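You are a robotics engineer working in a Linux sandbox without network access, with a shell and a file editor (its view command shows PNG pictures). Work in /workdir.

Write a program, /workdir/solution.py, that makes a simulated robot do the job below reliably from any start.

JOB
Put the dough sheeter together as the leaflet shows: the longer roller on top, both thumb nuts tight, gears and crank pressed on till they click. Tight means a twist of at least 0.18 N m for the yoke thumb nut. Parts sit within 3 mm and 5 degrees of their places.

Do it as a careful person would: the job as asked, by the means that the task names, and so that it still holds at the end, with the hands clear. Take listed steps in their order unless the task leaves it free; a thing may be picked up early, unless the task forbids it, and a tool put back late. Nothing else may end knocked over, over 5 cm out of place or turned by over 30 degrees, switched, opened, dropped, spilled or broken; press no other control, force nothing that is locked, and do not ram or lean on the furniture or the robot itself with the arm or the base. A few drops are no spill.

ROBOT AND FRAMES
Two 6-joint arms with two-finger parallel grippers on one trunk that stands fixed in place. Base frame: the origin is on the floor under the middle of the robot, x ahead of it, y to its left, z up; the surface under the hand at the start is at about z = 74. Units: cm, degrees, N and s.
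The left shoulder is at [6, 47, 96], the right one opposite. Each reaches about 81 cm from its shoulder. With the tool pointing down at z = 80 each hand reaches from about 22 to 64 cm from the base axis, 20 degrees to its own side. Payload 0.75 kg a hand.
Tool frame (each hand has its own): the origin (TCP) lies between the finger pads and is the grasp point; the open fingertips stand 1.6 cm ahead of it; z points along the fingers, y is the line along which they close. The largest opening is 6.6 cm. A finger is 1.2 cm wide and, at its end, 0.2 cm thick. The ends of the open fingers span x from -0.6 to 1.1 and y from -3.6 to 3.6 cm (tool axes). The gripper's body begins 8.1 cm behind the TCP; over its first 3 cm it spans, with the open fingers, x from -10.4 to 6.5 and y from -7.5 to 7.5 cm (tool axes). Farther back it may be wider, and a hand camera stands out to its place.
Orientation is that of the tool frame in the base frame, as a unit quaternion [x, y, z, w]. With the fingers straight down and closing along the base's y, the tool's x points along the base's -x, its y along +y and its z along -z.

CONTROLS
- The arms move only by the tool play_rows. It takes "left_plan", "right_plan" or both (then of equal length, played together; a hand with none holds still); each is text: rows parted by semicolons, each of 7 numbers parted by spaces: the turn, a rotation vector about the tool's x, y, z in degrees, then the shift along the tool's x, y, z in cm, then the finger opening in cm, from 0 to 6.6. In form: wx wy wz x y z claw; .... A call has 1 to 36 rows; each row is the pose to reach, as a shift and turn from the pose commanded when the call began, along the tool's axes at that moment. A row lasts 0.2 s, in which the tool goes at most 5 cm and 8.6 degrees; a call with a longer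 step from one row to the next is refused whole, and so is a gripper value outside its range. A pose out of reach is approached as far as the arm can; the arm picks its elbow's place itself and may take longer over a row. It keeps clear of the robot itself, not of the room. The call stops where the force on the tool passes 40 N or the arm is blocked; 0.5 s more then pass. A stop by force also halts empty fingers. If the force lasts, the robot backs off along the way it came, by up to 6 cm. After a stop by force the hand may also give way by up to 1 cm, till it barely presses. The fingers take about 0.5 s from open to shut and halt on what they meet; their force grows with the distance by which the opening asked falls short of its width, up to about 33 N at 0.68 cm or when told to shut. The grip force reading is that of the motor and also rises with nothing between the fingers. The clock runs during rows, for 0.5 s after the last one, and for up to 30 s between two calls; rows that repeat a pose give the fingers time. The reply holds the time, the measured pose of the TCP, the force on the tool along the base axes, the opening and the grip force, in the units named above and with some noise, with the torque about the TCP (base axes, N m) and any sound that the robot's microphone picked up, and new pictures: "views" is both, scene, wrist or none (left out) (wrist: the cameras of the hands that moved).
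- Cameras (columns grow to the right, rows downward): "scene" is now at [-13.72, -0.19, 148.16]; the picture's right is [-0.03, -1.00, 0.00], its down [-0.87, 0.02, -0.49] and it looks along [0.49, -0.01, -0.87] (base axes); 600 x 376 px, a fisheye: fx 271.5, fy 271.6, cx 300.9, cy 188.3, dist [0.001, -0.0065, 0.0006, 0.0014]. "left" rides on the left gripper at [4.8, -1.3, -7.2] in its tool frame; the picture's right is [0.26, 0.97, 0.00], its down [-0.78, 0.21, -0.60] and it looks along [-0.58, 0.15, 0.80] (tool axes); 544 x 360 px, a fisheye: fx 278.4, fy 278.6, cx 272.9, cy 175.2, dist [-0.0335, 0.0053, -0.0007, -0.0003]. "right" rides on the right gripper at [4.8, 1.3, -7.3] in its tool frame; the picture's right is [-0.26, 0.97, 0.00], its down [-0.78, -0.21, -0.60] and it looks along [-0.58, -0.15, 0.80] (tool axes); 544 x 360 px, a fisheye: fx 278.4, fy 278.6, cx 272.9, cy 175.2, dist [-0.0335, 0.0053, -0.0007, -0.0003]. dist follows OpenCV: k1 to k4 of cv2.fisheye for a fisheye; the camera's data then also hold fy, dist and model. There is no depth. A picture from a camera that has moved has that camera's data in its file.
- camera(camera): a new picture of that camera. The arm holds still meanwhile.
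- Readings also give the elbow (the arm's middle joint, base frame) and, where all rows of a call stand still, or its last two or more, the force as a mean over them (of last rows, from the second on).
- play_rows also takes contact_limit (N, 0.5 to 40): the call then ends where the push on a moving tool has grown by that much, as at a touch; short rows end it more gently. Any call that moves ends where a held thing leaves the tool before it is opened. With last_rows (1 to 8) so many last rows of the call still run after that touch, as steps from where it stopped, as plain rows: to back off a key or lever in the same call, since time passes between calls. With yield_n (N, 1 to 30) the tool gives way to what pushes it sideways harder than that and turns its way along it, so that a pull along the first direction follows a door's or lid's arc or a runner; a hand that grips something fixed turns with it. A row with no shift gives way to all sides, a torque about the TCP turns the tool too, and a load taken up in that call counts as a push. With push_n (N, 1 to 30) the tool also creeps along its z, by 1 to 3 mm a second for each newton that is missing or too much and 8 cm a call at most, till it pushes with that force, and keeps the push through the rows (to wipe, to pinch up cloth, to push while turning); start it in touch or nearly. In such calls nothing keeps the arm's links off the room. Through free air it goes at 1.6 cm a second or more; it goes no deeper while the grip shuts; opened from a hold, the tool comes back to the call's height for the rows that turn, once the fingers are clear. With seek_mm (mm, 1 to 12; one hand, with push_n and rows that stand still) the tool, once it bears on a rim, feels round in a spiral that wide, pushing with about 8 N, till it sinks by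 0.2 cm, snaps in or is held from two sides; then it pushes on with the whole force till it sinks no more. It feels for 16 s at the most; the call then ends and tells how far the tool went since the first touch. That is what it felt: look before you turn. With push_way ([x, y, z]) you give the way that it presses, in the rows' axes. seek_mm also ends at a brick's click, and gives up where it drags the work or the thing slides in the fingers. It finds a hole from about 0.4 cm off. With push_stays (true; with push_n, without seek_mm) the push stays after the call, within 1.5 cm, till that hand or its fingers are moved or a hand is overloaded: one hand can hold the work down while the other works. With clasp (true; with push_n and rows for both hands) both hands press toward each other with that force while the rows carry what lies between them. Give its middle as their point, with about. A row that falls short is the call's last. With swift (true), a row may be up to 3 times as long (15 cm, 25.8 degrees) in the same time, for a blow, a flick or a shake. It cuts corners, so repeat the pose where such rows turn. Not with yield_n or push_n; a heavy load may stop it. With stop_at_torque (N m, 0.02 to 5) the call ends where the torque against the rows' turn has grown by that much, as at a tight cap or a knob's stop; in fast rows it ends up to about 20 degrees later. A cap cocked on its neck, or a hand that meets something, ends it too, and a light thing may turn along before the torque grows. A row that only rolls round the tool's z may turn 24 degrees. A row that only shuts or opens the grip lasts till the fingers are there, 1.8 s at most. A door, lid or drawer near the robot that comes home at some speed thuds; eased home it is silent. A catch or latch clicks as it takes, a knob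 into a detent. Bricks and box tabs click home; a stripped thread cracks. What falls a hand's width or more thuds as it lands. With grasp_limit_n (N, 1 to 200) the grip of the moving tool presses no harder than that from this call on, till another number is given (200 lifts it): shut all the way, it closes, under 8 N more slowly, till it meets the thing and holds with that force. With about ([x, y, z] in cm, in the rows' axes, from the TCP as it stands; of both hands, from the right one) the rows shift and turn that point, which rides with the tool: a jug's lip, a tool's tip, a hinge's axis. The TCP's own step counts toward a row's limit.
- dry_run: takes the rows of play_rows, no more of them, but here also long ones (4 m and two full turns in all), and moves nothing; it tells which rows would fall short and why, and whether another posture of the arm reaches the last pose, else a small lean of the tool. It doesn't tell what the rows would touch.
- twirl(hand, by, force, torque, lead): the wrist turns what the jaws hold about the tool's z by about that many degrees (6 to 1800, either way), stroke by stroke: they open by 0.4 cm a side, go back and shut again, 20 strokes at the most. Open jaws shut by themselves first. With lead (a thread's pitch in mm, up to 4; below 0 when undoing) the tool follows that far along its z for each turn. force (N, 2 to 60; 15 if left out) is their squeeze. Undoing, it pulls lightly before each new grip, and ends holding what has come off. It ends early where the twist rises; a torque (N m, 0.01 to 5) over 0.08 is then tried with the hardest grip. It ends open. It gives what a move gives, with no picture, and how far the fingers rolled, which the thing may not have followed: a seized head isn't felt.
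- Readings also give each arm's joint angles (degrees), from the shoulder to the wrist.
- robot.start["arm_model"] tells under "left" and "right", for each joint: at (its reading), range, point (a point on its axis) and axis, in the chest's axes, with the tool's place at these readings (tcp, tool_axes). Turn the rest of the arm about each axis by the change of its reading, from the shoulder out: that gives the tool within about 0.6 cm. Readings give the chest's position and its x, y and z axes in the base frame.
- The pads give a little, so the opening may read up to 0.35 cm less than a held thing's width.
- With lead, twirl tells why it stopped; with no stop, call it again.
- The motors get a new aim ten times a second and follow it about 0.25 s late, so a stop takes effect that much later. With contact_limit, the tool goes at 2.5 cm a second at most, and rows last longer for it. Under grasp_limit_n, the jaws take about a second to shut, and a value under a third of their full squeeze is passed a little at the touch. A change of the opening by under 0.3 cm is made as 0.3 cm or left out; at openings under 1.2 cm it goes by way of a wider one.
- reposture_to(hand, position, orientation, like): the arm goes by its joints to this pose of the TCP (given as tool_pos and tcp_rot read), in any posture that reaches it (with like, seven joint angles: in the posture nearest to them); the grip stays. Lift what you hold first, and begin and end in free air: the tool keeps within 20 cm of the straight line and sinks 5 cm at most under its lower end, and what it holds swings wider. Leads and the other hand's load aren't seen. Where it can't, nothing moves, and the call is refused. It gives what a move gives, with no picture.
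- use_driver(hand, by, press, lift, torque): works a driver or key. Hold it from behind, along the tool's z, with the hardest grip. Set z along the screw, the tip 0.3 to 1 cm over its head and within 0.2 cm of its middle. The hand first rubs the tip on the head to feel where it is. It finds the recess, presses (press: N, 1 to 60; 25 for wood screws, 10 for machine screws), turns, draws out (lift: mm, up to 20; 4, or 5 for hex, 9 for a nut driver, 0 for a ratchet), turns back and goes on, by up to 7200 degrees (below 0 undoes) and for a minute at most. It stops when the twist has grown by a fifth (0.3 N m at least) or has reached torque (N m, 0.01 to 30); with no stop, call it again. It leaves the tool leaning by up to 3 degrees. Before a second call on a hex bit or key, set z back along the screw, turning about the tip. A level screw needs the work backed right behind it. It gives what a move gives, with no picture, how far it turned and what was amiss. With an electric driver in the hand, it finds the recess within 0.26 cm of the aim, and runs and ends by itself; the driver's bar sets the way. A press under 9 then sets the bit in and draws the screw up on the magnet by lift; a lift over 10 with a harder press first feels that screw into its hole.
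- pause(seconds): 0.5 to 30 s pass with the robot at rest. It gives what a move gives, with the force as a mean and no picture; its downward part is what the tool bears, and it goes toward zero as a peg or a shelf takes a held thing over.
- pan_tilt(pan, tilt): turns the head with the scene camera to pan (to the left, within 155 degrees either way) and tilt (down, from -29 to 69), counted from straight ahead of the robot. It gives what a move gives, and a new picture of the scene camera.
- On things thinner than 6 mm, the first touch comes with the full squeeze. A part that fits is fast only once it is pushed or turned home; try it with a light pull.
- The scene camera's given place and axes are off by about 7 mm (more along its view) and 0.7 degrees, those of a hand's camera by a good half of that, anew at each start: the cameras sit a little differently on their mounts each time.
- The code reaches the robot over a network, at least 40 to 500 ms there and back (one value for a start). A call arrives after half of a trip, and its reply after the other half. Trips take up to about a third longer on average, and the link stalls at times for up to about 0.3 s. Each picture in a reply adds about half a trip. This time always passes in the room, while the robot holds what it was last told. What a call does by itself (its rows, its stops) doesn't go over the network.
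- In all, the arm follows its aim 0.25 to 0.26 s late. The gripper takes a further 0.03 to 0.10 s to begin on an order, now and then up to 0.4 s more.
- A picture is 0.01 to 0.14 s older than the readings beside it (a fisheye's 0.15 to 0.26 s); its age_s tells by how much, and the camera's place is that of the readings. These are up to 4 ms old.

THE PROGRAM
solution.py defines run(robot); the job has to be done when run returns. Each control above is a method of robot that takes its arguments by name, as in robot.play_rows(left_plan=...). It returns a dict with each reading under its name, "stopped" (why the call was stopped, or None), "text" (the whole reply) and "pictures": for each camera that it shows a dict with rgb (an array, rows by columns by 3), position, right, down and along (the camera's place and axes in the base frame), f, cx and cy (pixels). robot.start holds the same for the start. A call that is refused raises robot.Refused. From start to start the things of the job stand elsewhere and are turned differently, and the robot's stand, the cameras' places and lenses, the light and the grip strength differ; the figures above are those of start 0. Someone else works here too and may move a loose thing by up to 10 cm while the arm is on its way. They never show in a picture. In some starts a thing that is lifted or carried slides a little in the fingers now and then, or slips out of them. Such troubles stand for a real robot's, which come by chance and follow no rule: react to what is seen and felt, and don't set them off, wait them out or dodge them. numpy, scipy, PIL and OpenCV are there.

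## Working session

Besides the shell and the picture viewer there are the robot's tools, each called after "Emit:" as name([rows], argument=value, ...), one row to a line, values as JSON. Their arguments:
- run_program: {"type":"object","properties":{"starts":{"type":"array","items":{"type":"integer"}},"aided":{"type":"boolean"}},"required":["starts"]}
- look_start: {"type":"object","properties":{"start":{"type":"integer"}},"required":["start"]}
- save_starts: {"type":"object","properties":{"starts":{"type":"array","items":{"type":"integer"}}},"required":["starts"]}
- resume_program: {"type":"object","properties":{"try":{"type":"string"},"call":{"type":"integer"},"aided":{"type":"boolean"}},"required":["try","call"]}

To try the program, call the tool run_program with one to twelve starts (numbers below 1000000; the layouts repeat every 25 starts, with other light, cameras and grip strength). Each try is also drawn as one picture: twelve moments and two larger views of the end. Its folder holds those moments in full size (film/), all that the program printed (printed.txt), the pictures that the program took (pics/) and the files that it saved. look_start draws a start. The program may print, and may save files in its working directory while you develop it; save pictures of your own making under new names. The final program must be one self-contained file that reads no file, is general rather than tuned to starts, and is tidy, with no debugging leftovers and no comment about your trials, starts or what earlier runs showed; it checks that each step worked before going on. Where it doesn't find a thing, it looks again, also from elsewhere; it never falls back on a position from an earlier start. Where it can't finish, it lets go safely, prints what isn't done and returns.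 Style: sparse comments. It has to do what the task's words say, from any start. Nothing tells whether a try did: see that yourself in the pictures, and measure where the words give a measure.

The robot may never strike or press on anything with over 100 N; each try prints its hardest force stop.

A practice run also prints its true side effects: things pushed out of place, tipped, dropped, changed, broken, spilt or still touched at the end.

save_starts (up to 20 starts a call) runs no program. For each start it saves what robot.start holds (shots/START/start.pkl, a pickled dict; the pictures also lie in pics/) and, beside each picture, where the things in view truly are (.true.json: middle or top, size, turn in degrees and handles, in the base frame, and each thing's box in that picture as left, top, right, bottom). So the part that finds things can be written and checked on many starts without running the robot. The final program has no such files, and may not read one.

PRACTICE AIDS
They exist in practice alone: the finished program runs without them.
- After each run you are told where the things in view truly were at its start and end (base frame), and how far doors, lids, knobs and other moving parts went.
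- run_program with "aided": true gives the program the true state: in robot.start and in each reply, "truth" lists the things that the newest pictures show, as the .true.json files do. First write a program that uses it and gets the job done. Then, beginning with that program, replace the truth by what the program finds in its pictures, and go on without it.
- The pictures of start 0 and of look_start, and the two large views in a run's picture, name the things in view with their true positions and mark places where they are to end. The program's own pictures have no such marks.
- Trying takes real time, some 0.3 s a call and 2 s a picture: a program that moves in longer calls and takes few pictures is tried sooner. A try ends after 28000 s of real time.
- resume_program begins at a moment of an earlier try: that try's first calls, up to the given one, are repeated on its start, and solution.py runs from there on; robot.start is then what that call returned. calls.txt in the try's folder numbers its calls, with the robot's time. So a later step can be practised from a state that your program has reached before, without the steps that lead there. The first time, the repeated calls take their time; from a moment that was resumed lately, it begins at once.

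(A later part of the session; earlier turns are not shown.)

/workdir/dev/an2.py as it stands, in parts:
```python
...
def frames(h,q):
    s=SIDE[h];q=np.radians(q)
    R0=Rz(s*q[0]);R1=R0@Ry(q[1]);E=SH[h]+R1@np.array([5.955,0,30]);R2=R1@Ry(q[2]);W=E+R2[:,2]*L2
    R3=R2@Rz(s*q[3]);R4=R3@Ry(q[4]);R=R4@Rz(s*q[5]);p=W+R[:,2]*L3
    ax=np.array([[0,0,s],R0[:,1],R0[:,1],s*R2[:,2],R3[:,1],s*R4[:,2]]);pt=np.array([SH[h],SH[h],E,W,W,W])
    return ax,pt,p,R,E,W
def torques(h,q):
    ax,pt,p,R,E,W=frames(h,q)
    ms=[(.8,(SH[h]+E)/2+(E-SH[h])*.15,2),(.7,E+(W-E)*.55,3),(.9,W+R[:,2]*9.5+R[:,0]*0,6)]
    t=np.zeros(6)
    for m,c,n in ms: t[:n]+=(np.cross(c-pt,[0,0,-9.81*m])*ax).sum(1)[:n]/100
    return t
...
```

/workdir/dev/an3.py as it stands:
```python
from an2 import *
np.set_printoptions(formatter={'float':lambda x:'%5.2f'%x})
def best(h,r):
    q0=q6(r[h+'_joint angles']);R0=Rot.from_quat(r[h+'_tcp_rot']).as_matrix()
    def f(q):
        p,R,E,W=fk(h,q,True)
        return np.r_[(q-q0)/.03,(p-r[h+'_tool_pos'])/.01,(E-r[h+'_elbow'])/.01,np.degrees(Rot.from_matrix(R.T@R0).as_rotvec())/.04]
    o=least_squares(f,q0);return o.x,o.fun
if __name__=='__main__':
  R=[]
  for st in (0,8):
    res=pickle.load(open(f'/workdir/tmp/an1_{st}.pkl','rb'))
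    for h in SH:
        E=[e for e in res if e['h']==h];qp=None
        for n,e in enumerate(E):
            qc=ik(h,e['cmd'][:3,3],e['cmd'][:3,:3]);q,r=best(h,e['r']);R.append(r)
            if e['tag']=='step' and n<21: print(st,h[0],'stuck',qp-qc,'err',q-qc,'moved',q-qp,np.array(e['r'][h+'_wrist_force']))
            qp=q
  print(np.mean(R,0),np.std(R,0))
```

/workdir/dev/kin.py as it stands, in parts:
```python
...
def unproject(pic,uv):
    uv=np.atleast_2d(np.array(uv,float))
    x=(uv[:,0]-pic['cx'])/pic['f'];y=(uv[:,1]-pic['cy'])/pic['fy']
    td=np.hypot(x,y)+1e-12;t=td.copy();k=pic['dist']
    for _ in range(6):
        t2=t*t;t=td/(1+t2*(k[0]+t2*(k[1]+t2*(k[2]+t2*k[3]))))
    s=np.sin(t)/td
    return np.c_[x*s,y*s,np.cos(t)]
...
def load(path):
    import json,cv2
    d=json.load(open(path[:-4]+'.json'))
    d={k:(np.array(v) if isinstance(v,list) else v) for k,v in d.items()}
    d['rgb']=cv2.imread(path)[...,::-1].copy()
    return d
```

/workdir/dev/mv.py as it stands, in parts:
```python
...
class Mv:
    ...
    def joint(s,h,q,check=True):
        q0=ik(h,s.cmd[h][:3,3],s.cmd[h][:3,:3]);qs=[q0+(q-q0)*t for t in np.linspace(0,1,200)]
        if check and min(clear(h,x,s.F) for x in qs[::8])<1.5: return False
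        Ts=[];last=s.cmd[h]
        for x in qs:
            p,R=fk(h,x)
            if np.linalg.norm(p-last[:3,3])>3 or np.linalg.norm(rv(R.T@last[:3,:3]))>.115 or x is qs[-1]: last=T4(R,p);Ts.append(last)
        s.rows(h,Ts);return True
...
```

View /workdir/tmp/m.png

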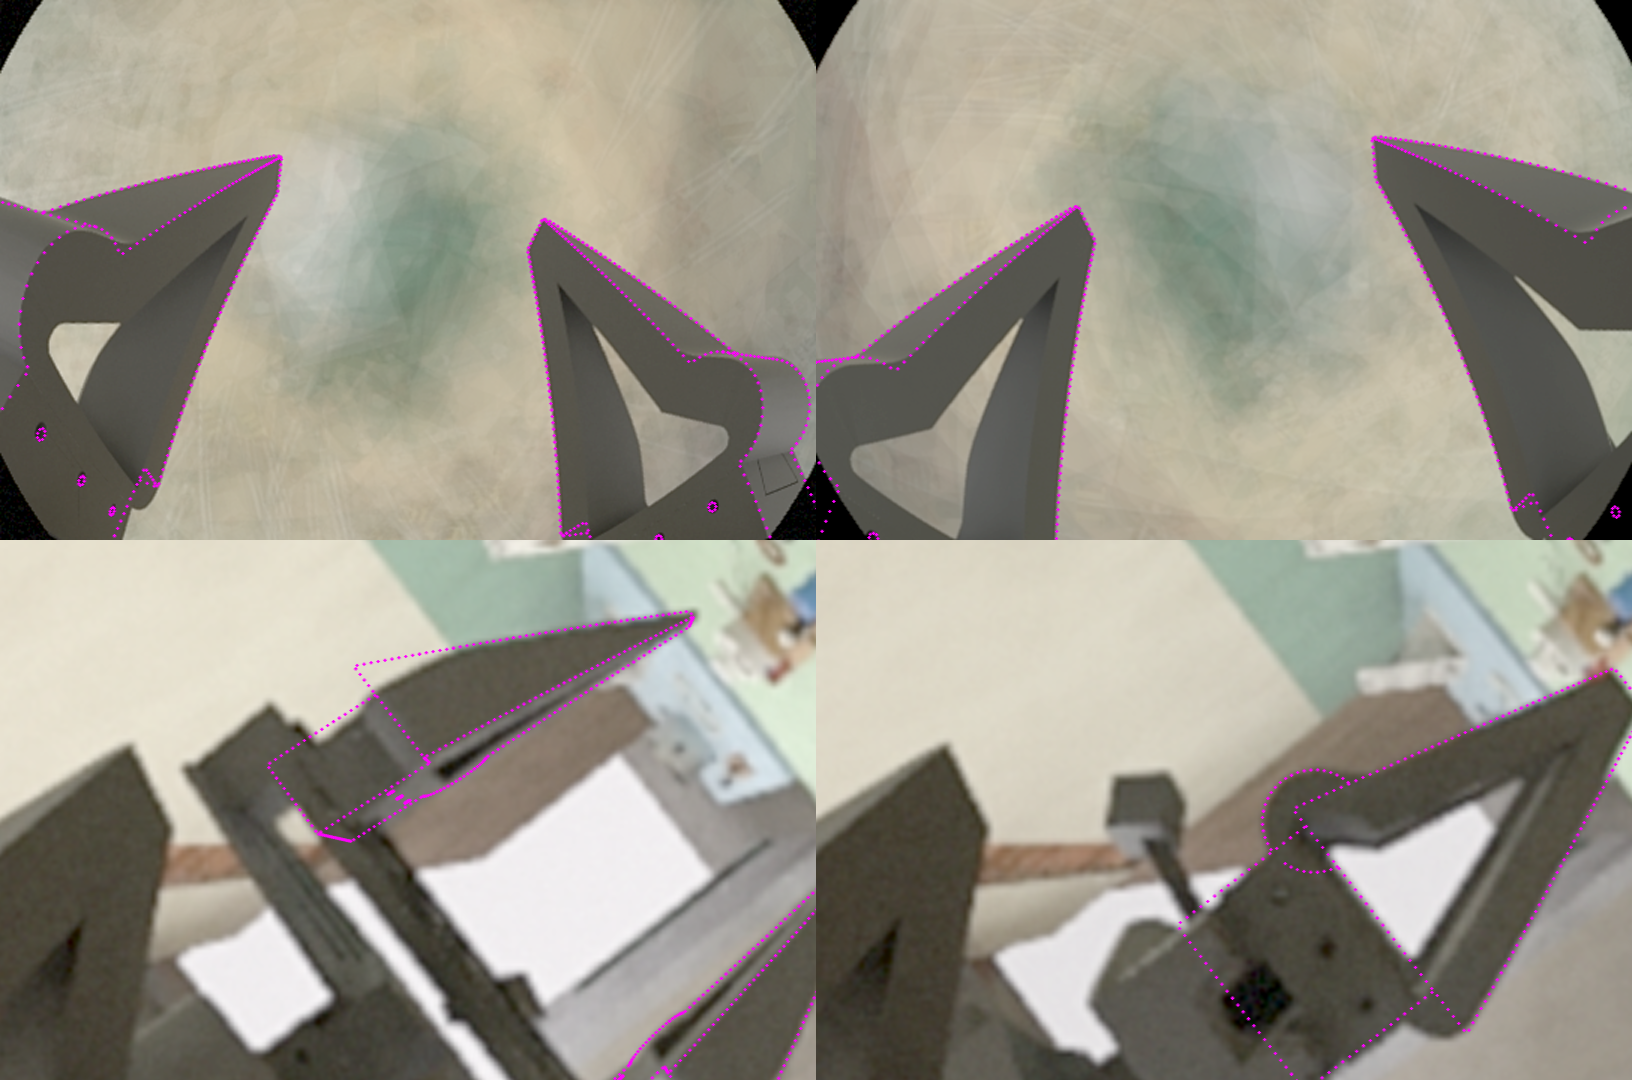

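```bash
cd /workdir; cat > dev/an7.py <<'EOF'
from an3 import *
rows=[]
for st in (0,8,13):
    res=pickle.load(open(f'/workdir/tmp/an1_{st}.pkl','rb'));qp=None;D=[]
    for e in res:
        h=e['h'];qc=ik(h,e['cmd'][:3,3],e['cmd'][:3,:3]);q,r=best(h,e['r'])
        ax,pt,p,R,E,W=frames(h,q);f=np.array(e['r'][h+'_wrist_force']);m=np.array(e['r'][h+'_ft_torque'])
        tau=(np.cross(ax,p-pt)@f)/100+ax@m
        D.append(np.r_[q-qc,tau,torques(h,q),(q-qp) if qp is not None else np.zeros(6),e['tag']=='view',h=='left']);qp=q
    D=np.array(D)
    for hand in (1,0):
      d=D[D[:,25]==hand];print(st,hand)
      for j in range(6):
        A=np.c_[d[:,j],d[:,12+j],np.ones(len(d))];x=np.linalg.lstsq(A,d[:,6+j],rcond=None)[0]
        v=(np.abs(d[:,18+j])>2)&(d[:,24]>0);s=np.sign(d[v,18+j]);B=np.c_[d[v,12+j],-s,-s*np.abs(d[v,12+j])] if j in(1,) else np.c_[d[v,12+j],-s,np.ones(len(s))];y=np.linalg.lstsq(B,d[v,j],rcond=None)[0]
        print('  j',j,'tau~err,g,1',x,'res %.2f of %.2f'%((A@x-d[:,6+j]).std(),d[:,6+j].std()),'| err~g,fric,x',y,'res %.2f'%(B@y-d[v,j]).std())
cal=pickle.load(open('/workdir/tmp/cal.pkl','rb'));F,K=cal[0];log=pickle.load(open('/workdir/runs/010_start0/log.pkl','rb'))
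def true(h,r): return T4(*fk(h,best(h,r)[0]+K[h][1])[::-1])
for e,pts in ((log[6],[(326,5),(262,95),(300,5),(245,85)]),(log[7],[(195,167),(340,140),(170,128),(330,100)])):
    C=true('right',e['r'])@K['right'][0];r=unproject(e['pic'],pts)@C[:3,:3].T;print(C[:3,3],'slopes dx/dz',r[:,0]/r[:,2])
print(pickle.load(open('/workdir/shots/0/start.pkl','rb'))['arm_model']['left'])
EOF
cd dev; python an7.py
```

```text
0 1
  j 0 tau~err,g,1 [-0.49  0.00 -0.01] res 0.52 of 0.52 | err~g,fric,x [ 0.00  0.08  0.04] res 0.09
  j 1 tau~err,g,1 [-0.28 -0.23  2.65] res 0.70 of 0.74 | err~g,fric,x [ 0.13  0.40  0.05] res 0.20
  j 2 tau~err,g,1 [ 2.17 -0.54  0.74] res 0.80 of 1.40 | err~g,fric,x [ 0.11  0.41  0.22] res 0.35
  j 3 tau~err,g,1 [-0.17  0.18  0.04] res 0.10 of 0.10 | err~g,fric,x [ 0.61  0.07  0.07] res 0.19
  j 4 tau~err,g,1 [-2.44  1.17 -0.44] res 1.00 of 1.19 | err~g,fric,x [ 0.38  0.12 -0.09] res 0.23
  j 5 tau~err,g,1 [ 0.01  0.00 -0.00] res 0.03 of 0.03 | err~g,fric,x [ 0.00  0.17 -0.06] res 0.26
0 0
  j 0 tau~err,g,1 [ 0.53  0.00  0.01] res 0.42 of 0.43 | err~g,fric,x [ 0.00  0.11 -0.05] res 0.09
  j 1 tau~err,g,1 [-0.15 -0.09  1.25] res 0.59 of 0.60 | err~g,fric,x [ 0.14  0.07  0.08] res 0.37
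  j 2 tau~err,g,1 [ 1.51 -0.73  1.63] res 0.81 of 1.10 | err~g,fric,x [-0.15  0.41  1.12] res 0.27
  j 3 tau~err,g,1 [ 0.08  0.06  0.01] res 0.12 of 0.12 | err~g,fric,x [ 0.26  0.18 -0.08] res 0.21
  j 4 tau~err,g,1 [-0.85  0.44 -0.36] res 0.83 of 0.87 | err~g,fric,x [ 0.26  0.13  0.00] res 0.19
  j 5 tau~err,g,1 [ 0.00  0.00 -0.00] res 0.03 of 0.03 | err~g,fric,x [-0.00  0.11 -0.05] res 0.26
8 1
  j 0 tau~err,g,1 [ 0.88  0.00  0.01] res 0.38 of 0.39 | err~g,fric,x [ 0.00  0.05  0.00] res 0.11
  j 1 tau~err,g,1 [-0.22 -0.23  2.41] res 0.57 of 0.59 | err~g,fric,x [ 0.13  1.61 -0.10] res 0.23
  j 2 tau~err,g,1 [ 1.22 -1.44  5.39] res 1.03 of 1.23 | err~g,fric,x [ 0.15  0.25 -0.16] res 0.39
  j 3 tau~err,g,1 [ 0.06  0.07 -0.00] res 0.11 of 0.11 | err~g,fric,x [ 0.52  0.12  0.06] res 0.21
  j 4 tau~err,g,1 [-1.22 -0.30  0.35] res 0.91 of 1.00 | err~g,fric,x [ 0.26  0.12  0.03] res 0.26
  j 5 tau~err,g,1 [ 0.03  0.00 -0.00] res 0.03 of 0.03 | err~g,fric,x [ 0.00  0.22 -0.17] res 0.27
8 0
  j 0 tau~err,g,1 [ 0.14  0.00  0.10] res 0.65 of 0.65 | err~g,fric,x [ 0.00  0.14 -0.00] res 0.12
  j 1 tau~err,g,1 [ 0.25 -0.11  0.92] res 0.49 of 0.53 | err~g,fric,x [ 0.12  1.47 -0.09] res 0.44
  j 2 tau~err,g,1 [ 0.85 -0.25  0.41] res 0.92 of 1.02 | err~g,fric,x [-1.61  0.22  7.07] res 0.61
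  j 3 tau~err,g,1 [-0.10  0.08  0.03] res 0.10 of 0.10 | err~g,fric,x [ 0.57  0.14 -0.02] res 0.23
  j 4 tau~err,g,1 [-0.49 -0.04 -0.12] res 0.94 of 0.95 | err~g,fric,x [ 0.32  0.18 -0.14] res 0.32
  j 5 tau~err,g,1 [ 0.01  0.00  0.00] res 0.02 of 0.02 | err~g,fric,x [ 0.00  0.31  0.01] res 0.29
13 1
  j 0 tau~err,g,1 [ 1.12  0.00 -0.12] res 0.57 of 0.60 | err~g,fric,x [ 0.00  0.09  0.04] res 0.13
  j 1 tau~err,g,1 [ 0.17  0.04 -0.27] res 0.48 of 0.50 | err~g,fric,x [ 0.14  0.19  0.08] res 0.35
  j 2 tau~err,g,1 [ 1.26 -0.71  1.90] res 0.73 of 0.99 | err~g,fric,x [ 0.55  0.27 -1.54] res 0.60
  j 3 tau~err,g,1 [-0.07  0.10 -0.01] res 0.12 of 0.12 | err~g,fric,x [ 0.25  0.16 -0.12] res 0.17
  j 4 tau~err,g,1 [-1.29 -0.04 -0.25] res 0.71 of 0.80 | err~g,fric,x [-0.31  0.22 -0.01] res 0.28
  j 5 tau~err,g,1 [-0.02  0.00 -0.00] res 0.03 of 0.03 | err~g,fric,x [ 0.00  0.30  0.11] res 0.21
13 0
  j 0 tau~err,g,1 [ 0.77  0.00  0.12] res 0.50 of 0.52 | err~g,fric,x [ 0.00  0.12 -0.02] res 0.08
  j 1 tau~err,g,1 [ 0.20 -0.09  0.83] res 0.50 of 0.53 | err~g,fric,x [ 0.15 -0.30  0.13] res 0.26
  j 2 tau~err,g,1 [ 1.32 -0.31  0.51] res 0.61 of 0.87 | err~g,fric,x [-0.16  0.35  1.08] res 0.53
  j 3 tau~err,g,1 [-0.09  0.16 -0.02] res 0.13 of 0.14 | err~g,fric,x [ 0.68  0.12  0.03] res 0.15
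  j 4 tau~err,g,1 [-0.62  0.47 -0.25] res 0.70 of 0.72 | err~g,fric,x [ 0.32  0.10  0.05] res 0.29
  j 5 tau~err,g,1 [ 0.00  0.00  0.00] res 0.03 of 0.03 | err~g,fric,x [-0.00  0.11 -0.04] res 0.20
[29.71 -25.14 102.76] slopes dx/dz [ 0.63  0.60  0.53  0.49]
[25.70 -20.68 95.94] slopes dx/dz [ 0.67  0.67  0.46  0.47]
{'at': [61.58, 24.09, 0.0, 54.91, 0.07, 102.02, 61.29], 'range': [[-175.0, 175.0], [-104.0, 70.0], [0.0, 0.0], [2.0, 178.0], [-175.0, 175.0], [-105.0, 126.0], [-175.0, 175.0]], 'point': [[6.0, 47.0, -4.8], [6.0, 47.0, 0.0], [6.0, 47.0, 0.0], [14.41, 31.45, 24.96], [23.76, 14.18, 28.78], [28.43, 5.55, 30.68], [28.33, 5.71, 20.21]], 'axis': [[0.0, 0.0, -1.0], [0.8795, 0.4759, 0.0], [0.0, 0.0, 0.0], [0.8795, 0.4759, 0.0], [-0.4671, 0.8633, -0.1909], [0.8796, 0.4757, -0.0012], [0.0095, -0.015, 0.9998]], 'slides': [False, False, False, False, False, False, False], 'tcp': [28.25, 5.85, 10.71], 'tool_axes': [[-1.0, 0.0044, 0.0087], [0.0046, 0.9999, 0.015], [-0.0087, 0.015, -0.9999]]}
```

```bash
mkdir -p /workdir/src; cd /workdir; cat > src/10_space.py <<'EOF'
"""Assembles the dough sheeter with two arms.

Units are cm and degrees. Poses are 4x4 matrices; most helpers also take stacks of them.
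"""
import itertools
import re
from dataclasses import dataclass, field

import cv2
import numpy as np
from scipy.optimize import least_squares
from scipy.spatial import ConvexHull
from scipy.spatial.transform import Rotation


class Setback(Exception):
    """A step did not work; it may be tried again."""


# ---------------------------------------------------------------- poses

X, Y, Z = np.eye(3)
EYE = np.eye(4)
norm = np.linalg.norm


def unit(v):
    return v / (norm(v, axis=-1, keepdims=True) + 1e-12)


def rigid(axes, place=(0, 0, 0)):
    axes, place = np.asarray(axes, float), np.asarray(place, float)
    T = np.zeros(np.broadcast_shapes(axes.shape[:-2], place.shape[:-1]) + (4, 4))
    T[..., :3, :3], T[..., :3, 3], T[..., 3, 3] = axes, place, 1
    return T


def shift(place):
    return rigid(np.eye(3), place)


def spin(axis, degrees):
    angle = np.radians(np.asarray(degrees, float))[..., None, None]
    K = np.array([[0, -axis[2], axis[1]], [axis[2], 0, -axis[0]], [-axis[1], axis[0], 0]])
    return rigid(np.eye(3) + np.sin(angle) * K + (1 - np.cos(angle)) * (K @ K))


def inverse(T):
    axes = np.swapaxes(T[..., :3, :3], -1, -2)
    return rigid(axes, -(axes @ T[..., :3, 3:])[..., 0])


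def carry(T, points):
    points = np.asarray(points, float)
    if points.ndim == 1:
        return T[..., :3, :3] @ points + T[..., :3, 3]
    return points @ np.swapaxes(T[..., :3, :3], -1, -2) + T[..., None, :3, 3]


def twist(d):
    """Pose from a shift and a rotation vector."""
    d = np.asarray(d, float)
    axes = Rotation.from_rotvec(d[..., 3:].reshape(-1, 3), degrees=True).as_matrix()
    return rigid(axes.reshape(d.shape[:-1] + (3, 3)), d[..., :3])


def untwist(T):
    turn = Rotation.from_matrix(T[..., :3, :3].reshape(-1, 3, 3)).as_rotvec(degrees=True)
    return np.concatenate([T[..., :3, 3], turn.reshape(T.shape[:-2] + (3,))], -1)


def wrapped(degrees, period=360):
    return (degrees + period / 2) % period - period / 2


def angle_between(a, b):
    return np.degrees(np.arccos(np.clip((unit(a) * unit(b)).sum(-1), -1, 1)))


def lattice(*axes):
    return np.stack(np.meshgrid(*axes, indexing='ij'), -1).reshape(-1, len(axes))


def glide(start, end, step=0.5):
    """Poses on the straight way from start to end, both included."""
    d = untwist(inverse(start) @ end)
    n = int(max(norm(d[:3]) / step, norm(d[3:]) / (4 * step))) + 2
    return start @ twist(np.linspace(0, 1, n)[:, None] * d)


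# ---------------------------------------------------------------- kinematics

UPPER_ARM = np.array([5.955, 0, 30])
FOREARM, HAND = 30.0, 19.97
LOWEST = np.array([-100, -75, 26, -165, 10, -170])
HIGHEST = np.array([130, 67, 160, 165, 123, 170])


@dataclass
class Chain:
    side: int
    shoulder: np.ndarray

    def links(self, q):
        """Frames of the six joints and of the tool."""
        q = np.asarray(q, float)
        s = self.side
        waist = shift(self.shoulder) @ spin(Z, s * q[..., 0])
        upper = waist @ spin(Y, q[..., 1])
        elbow = upper @ shift(UPPER_ARM) @ spin(Y, q[..., 2])
        roll = elbow @ shift(FOREARM * Z) @ spin(Z, s * q[..., 3])
        pitch = roll @ spin(Y, q[..., 4])
        turn = pitch @ spin(Z, s * q[..., 5])
        return waist, upper, elbow, roll, pitch, turn, turn @ shift(HAND * Z)

    def tool(self, q):
        return self.links(q)[-1]

    def joints(self, T):
        """Joint angles for tool poses; the elbow is straight where they are out of reach."""
        d = carry(T, -HAND * Z) - self.shoulder
        upper, lead = norm(UPPER_ARM), np.arctan2(UPPER_ARM[0], UPPER_ARM[2])
        cos = np.clip(((d * d).sum(-1) - upper ** 2 - FOREARM ** 2) / (2 * upper * FOREARM), -1, 1)
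        bend = np.arccos(cos)
        lean = (np.arctan2(np.hypot(d[..., 0], d[..., 1]), d[..., 2])
                - np.arctan2(FOREARM * np.sin(bend), upper + FOREARM * cos))
        waist, q2, q3 = np.degrees([np.arctan2(d[..., 1], d[..., 0]), lean - lead, bend + lead])
        M = inverse(spin(Z, waist) @ spin(Y, q2 + q3)) @ T
        roll, pitch, turn = np.degrees([np.arctan2(M[..., 1, 2], M[..., 0, 2]),
                                        np.arccos(np.clip(M[..., 2, 2], -1, 1)),
                                        np.arctan2(M[..., 2, 1], -M[..., 2, 0])])
        return np.stack([self.side * waist, q2, q3, self.side * roll, pitch, self.side * turn], -1)

    def jacobian(self, q):
        """Shift and turn of the tool, along the base axes, for a degree of each joint."""
        *frames, tool = self.links(q)
        axes = np.array([f[:3, :3] @ a for f, a in
                         zip(frames, (self.side * Z, Y, Y, self.side * Z, Y, self.side * Z))])
        levers = tool[:3, 3] - np.array([f[:3, 3] for f in frames])
        return np.c_[np.radians(np.cross(axes, levers)), axes].T

    def weight_torques(self, q, load=0.0):
        """Torque of the arm's weight, and of a load in kg, on each joint (N m)."""
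        *frames, tool = self.links(q)
        masses = ((0.8, carry(frames[1], 0.65 * UPPER_ARM), 2), (0.7, carry(frames[2], 16.5 * Z), 3),
                  (0.9, carry(tool, -0.7 * X - 10.5 * Z), 6), (load, tool[..., :3, 3], 6))
        torques = np.zeros(np.shape(q))
        for j, axis in enumerate((self.side * Z, Y, Y, self.side * Z, Y, self.side * Z)):
            about = frames[j][..., :3, :3] @ axis
            for mass, at, last in masses:
                if j < last:
                    lever = (at - frames[j][..., :3, 3]) / 100
                    torques[..., j] += (np.cross(lever, -9.81 * mass * Z) * about).sum(-1)
        return torques


def slack(q):
    """Degrees left to the nearest joint limit."""
    return np.minimum(q - LOWEST, HIGHEST - q).min(-1)


def travel(a, b):
    """Rough time of a joint move, in seconds."""
    return (np.abs(a - b) / [25, 25, 30, 40, 40, 50]).max(-1) + (np.abs(a - b) / 300).sum(-1)
EOF
cat > src/20_shapes.py <<'EOF'


# ---------------------------------------------------------------- shapes

AXIS_ORDER = {0: [2, 0, 1], 1: [0, 2, 1], 2: [0, 1, 2]}


def block(xs, ys, zs):
    return lattice(xs, ys, zs).astype(float)


def prism(outline, ends, axis=2):
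    return np.array([[u, v, w] for w in ends for u, v in outline], float)[:, AXIS_ORDER[axis]]


def circle(radius, at=(0, 0), n=24):
    t = np.arange(n) * 2 * np.pi / n
    radius = radius * (2 / (1 + np.cos(np.pi / n)) if n > 8 else 1)
    return np.c_[at[0] + radius * np.cos(t), at[1] + radius * np.sin(t)]


def drum(radii, ends, at=(0, 0), axis=2, n=24):
    return np.vstack([prism(circle(r, at, n), [w], axis)
                      for r, w in zip(np.broadcast_to(radii, len(ends)), ends)])


def hole(radius, level, at=(0, 0), facing=1):
    return drum(radius, [level], at, n=16), facing * Z


class Shape:
    """A union of convex solids, with sample points along its edges and drawn marks."""

    def __init__(self, solids, marks=(), step=0.2, edgeless=()):
        self.solids, self.step = solids, step
        planes, samples = [], []

        def sample(a, b, left, right, mark):
            n = max(1, round(norm(b - a) / step))
            samples.extend(np.r_[a + (b - a) * t, unit(b - a), left, right, mark, norm(b - a) / n]
                           for t in (np.arange(n) + 0.5) / n)

        for k, corners in enumerate(solids):
            hull = ConvexHull(corners)
            faces = hull.equations
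            planes.append(faces[np.unique(faces.round(3) + 0.0, axis=0, return_index=True)[1]])
            for i, neighbours in enumerate(() if k in edgeless else hull.neighbors):
                for j in neighbours:
                    if j > i and faces[i, :3] @ faces[j, :3] < 0.9995:
                        a, b = corners[np.intersect1d(hull.simplices[i], hull.simplices[j])]
                        sample(a, b, faces[i, :3], faces[j, :3], False)
        for outline, normal in marks:
            for a, b in zip(outline, np.roll(outline, -1, 0)):
                sample(a, b, normal, normal, True)
        self.planes = np.vstack(planes).astype(np.float32)
        self.first = np.cumsum([0] + [len(p) for p in planes[:-1]])
        corners = np.vstack(solids)
        self.centre = (corners.min(0) + corners.max(0)) / 2
        self.radius = norm(corners - self.centre, axis=1).max()

        samples = np.array(samples)
        points, along, left, right, (mark, length) = *np.split(samples[:, :12], 4, 1), samples[:, 12:].T
        out = unit(left + right)
        buried = sum(self.holds(points + 0.02 * (np.cos(t) * out + np.sin(t) * np.cross(along, out))).astype(int)
                     for t in (np.arange(12) + 0.3) * np.pi / 6)
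        rounded = ((left * right).sum(1) > 0.85) & (mark == 0)
        keep = (mark > 0) | np.where(rounded, buried <= 6, (buried != 6) & (buried < 11))
        self.points, self.along, self.left, self.right, self.rounded, self.length = (
            a[keep] for a in (points, along, left, right, rounded, length))

    def depths(self, points):
        return np.asarray(points, np.float32) @ self.planes[:, :3].T + self.planes[:, 3]

    def holds(self, points):
        return (np.maximum.reduceat(self.depths(points), self.first, axis=1) < 0).any(1)

    def hides(self, eye, points, grow=-0.01):
        """Whether the shape, grown a little, lies between the eye and each point."""
        sight, to = points - eye, self.centre - eye
        t = np.clip(sight @ to / (sight * sight).sum(1), 0, 1)
        near = np.flatnonzero(norm(t[:, None] * sight - to, axis=1) < self.radius + 2 * abs(grow))
        hidden = np.zeros(len(points), bool)
        a = self.depths(eye[None]) - np.float32(grow)
        for some in np.array_split(near, len(near) // 1500 + 1) if len(near) else ():
            b = self.depths(points[some]) - np.float32(grow)
            t = a / np.where(np.abs(a - b) < 1e-7, 1e-7, a - b)
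            enter = np.maximum.reduceat(np.where(a > 0, np.where(b > 0, 2, t), 0), self.first, axis=1)
            leave = np.minimum.reduceat(np.where((b > 0) & (a <= 0), t, 1), self.first, axis=1)
            hidden[some] = (enter < leave).any(1)
        return hidden

    def visible(self, eye):
        sight = eye - self.points
        left, right = (sight * self.left).sum(1) > 0, (sight * self.right).sum(1) > 0
        i = np.flatnonzero(np.where(self.rounded, left != right, left | right))
        return i[~self.hides(eye, self.points[i])]


# The frame's axes: x to its rear, y to its left, origin on the table under its middle.
CHEEK, STUD, POST_TOP, STUD_TOP = 7.4, 2.7, 14.8, 17.0
SLOT_FLOOR, LOWER_AXIS, UPPER_AXIS = 6.2, 7.6, 11.3
SIDES = (1, -1)


def frame_shape():
    solids = [block((-5.96, 5.96), (-9.96, 9.96), (0, 1.15)), block((-3.96, -3.22), (-6.63, 6.63), (1.15, 4.3)),
              prism([(3.2, 8.9), (10, 10.6), (10, 10.52), (3.2, 8.82)], (-6.6, 6.6), axis=1)]
    for s in SIDES:
        ys = (s * 6.63, s * 8.18)
        solids += [block((-3.98, 3.98), ys, (1.15, 6.18))]
        solids += [block((t * 1.27, t * 3.98), ys, (6.18, 14.78)) for t in SIDES]
        solids += [drum((0.28, 0.28, 0.2), (14.78, 16.85, STUD_TOP), (-STUD, s * CHEEK), n=12),
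                   drum(0.28, (14.78, 15.8), (STUD, s * CHEEK), n=12)]
        solids += [drum(0.62, (1.15, 1.7), (t * 5, s * 9), n=6) for t in SIDES]
    label = np.array([[-3.99, y, z] for y, z in ((-5.05, 1.6), (5.05, 1.6), (5.05, 3.9), (-5.05, 3.9))])
    return Shape(solids, [(label, -X)], step=0.4)


def bearing_shape(height, top, bottom):
    solids = []
    for s in SIDES:
        solids += [block((-1.15, 1.15), (s * 0.62, s * 1.2), (0, height))]
        solids += [block((t * 0.85, t * 1.15), (s * 1.2, s * 1.8), (0, height)) for t in SIDES]
    t = np.linspace(0, np.pi, 8)
    y, d = 0.62 * np.cos(t), 0.62 * np.sin(t)
    solids += [prism([(y[k], z) for k in (i, i + 1) for z in (bottom * d[k], height - top * d[k])],
                     (-1.15, 1.15), axis=0) for i in range(7)]
    return Shape(solids)


def yoke_shape():
    outline = [(s * x, t * y) for s in SIDES for t in SIDES for x, y in ((0.9, 3.6), (0.5, 4))]
    return Shape([prism(outline, (0, 1))], [hole(0.36, z, (0, s * STUD), f) for s in SIDES for z, f in ((1, 1), (0, -1))])


def nut_shape():
    return Shape([drum(1.26, (0, 1.2))], [hole(0.3, 1.2), hole(0.3, 0, facing=-1)])


def gear_shape():
    tooth = prism([(x, s * y) for s in SIDES for x, y in ((1.2, 0.26), (1.75, 0.26), (2.17, 0.1))], (0, 0.95))
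    return Shape([drum(1.03, (0.95, 2.2)), drum(1.45, (0, 0.95), n=20)] + [carry(spin(Z, 36 * k), tooth) for k in range(10)],
                 [hole(0.4, 2.2), hole(0.4, 0, facing=-1)])


TIP = np.array([0.34, 0, 1.6])


def finger_solids(opening, side):
    """In tool axes. The inner face leans, so that the opening is the gap between the tips."""
    blade = [(x, y, z) for xs, thick, z in (((-0.17, 0.85), 0.16, 1.6), ((-1.85, 1.72), 1.7, -2.9),
                                            ((-2.69, 2.15), 1.9, -5.1)) for x in xs for y in (0, thick)]
    solids = [np.array(blade), drum(0.9, (0, 1.9), (1.86, -5.02), axis=1), block((-1.8, 1.9), (0, 1.9), (-8, -5))]
    return [np.c_[s[:, 0], side * (opening / 2 + 0.198 - 0.107 * s[:, 2] + s[:, 1]), s[:, 2]] for s in solids]


def fingers_shape(opening):
    screws = [(drum(0.075, [s * (opening / 2 + 0.85)], (-0.05 + 1.22 * k, -6.25), axis=1, n=8), -s * Y)
              for s in SIDES for k in (-1, 0, 1)]
    return Shape(finger_solids(opening, 1) + finger_solids(opening, -1), screws, step=0.15, edgeless=(2, 5))
EOF
python - <<'EOF'
import pickle
P=pickle.load(open('/workdir/tmp/parts0.pkl','rb'))
print({k:round(float(v),2) for k,v in P.items() if '#' not in k})
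EOF
```

```text
{'wy': 1.2, 'fx': 1.12, 'ft': 1.15, 'fy': 1.8, 'gr': 0.65, 'gd': 0.68, 'nr': 1.26, 'nh': 0.3, 'yh': 2.69, 'yr': 0.36, 'yc': 0.4, 'yl': 4.0, 'yw': 0.9, 'hub': 1.03, 'gb': 0.4, 'root': 1.45, 'tip': 2.16, 'tw': 0.26, 'tt': 0.07, 'gt': 0.93, 'rr': 1.8, 'rl': 6.5, 'jr': 0.6, 'j0': 8.5, 'j1': 9.0, 'sr2': 0.4, 'chr': 1.05, 'chl': 1.4, 'cal': 6.2, 'caw': 0.7, 'cat': 0.4, 'cgr': 0.85, 'cg0': 0.5, 'cg1': 6.0, 'cgx': 6.0, 'bx': 5.95, 'by': 9.96, 'bz': 1.07, 'y0': 6.66, 'y1': 8.19, 'xi': 1.27, 'xo': 3.98, 'top': 14.75, 'floor': 6.12, 'sx': 2.74, 'px': 2.71, 'cy': 7.41, 'sz': 17.0, 'pz': 15.8, 'sr': 0.2, 'pr': 0.28, 'ox': 5.0, 'oy': 9.03, 'orad': 0.63, 'oz': 1.65, 'barx0': -3.96, 'barx1': -3.22, 'barz': 4.3, 'ly': 5.06, 'lz0': 1.59, 'lz1': 3.89, 'cx0': 3.19, 'cz0': 8.88, 'cx1': 9.98, 'cz1': 10.6, 'cw': 6.61, 'b0': 0.61, 'sc': 0.01, 'pc': 0.01, 'st': 0.2, 'pt': 0.3, 'Fx': 40.02, 'Fy': -4.98, 'Fa': -0.0}
```

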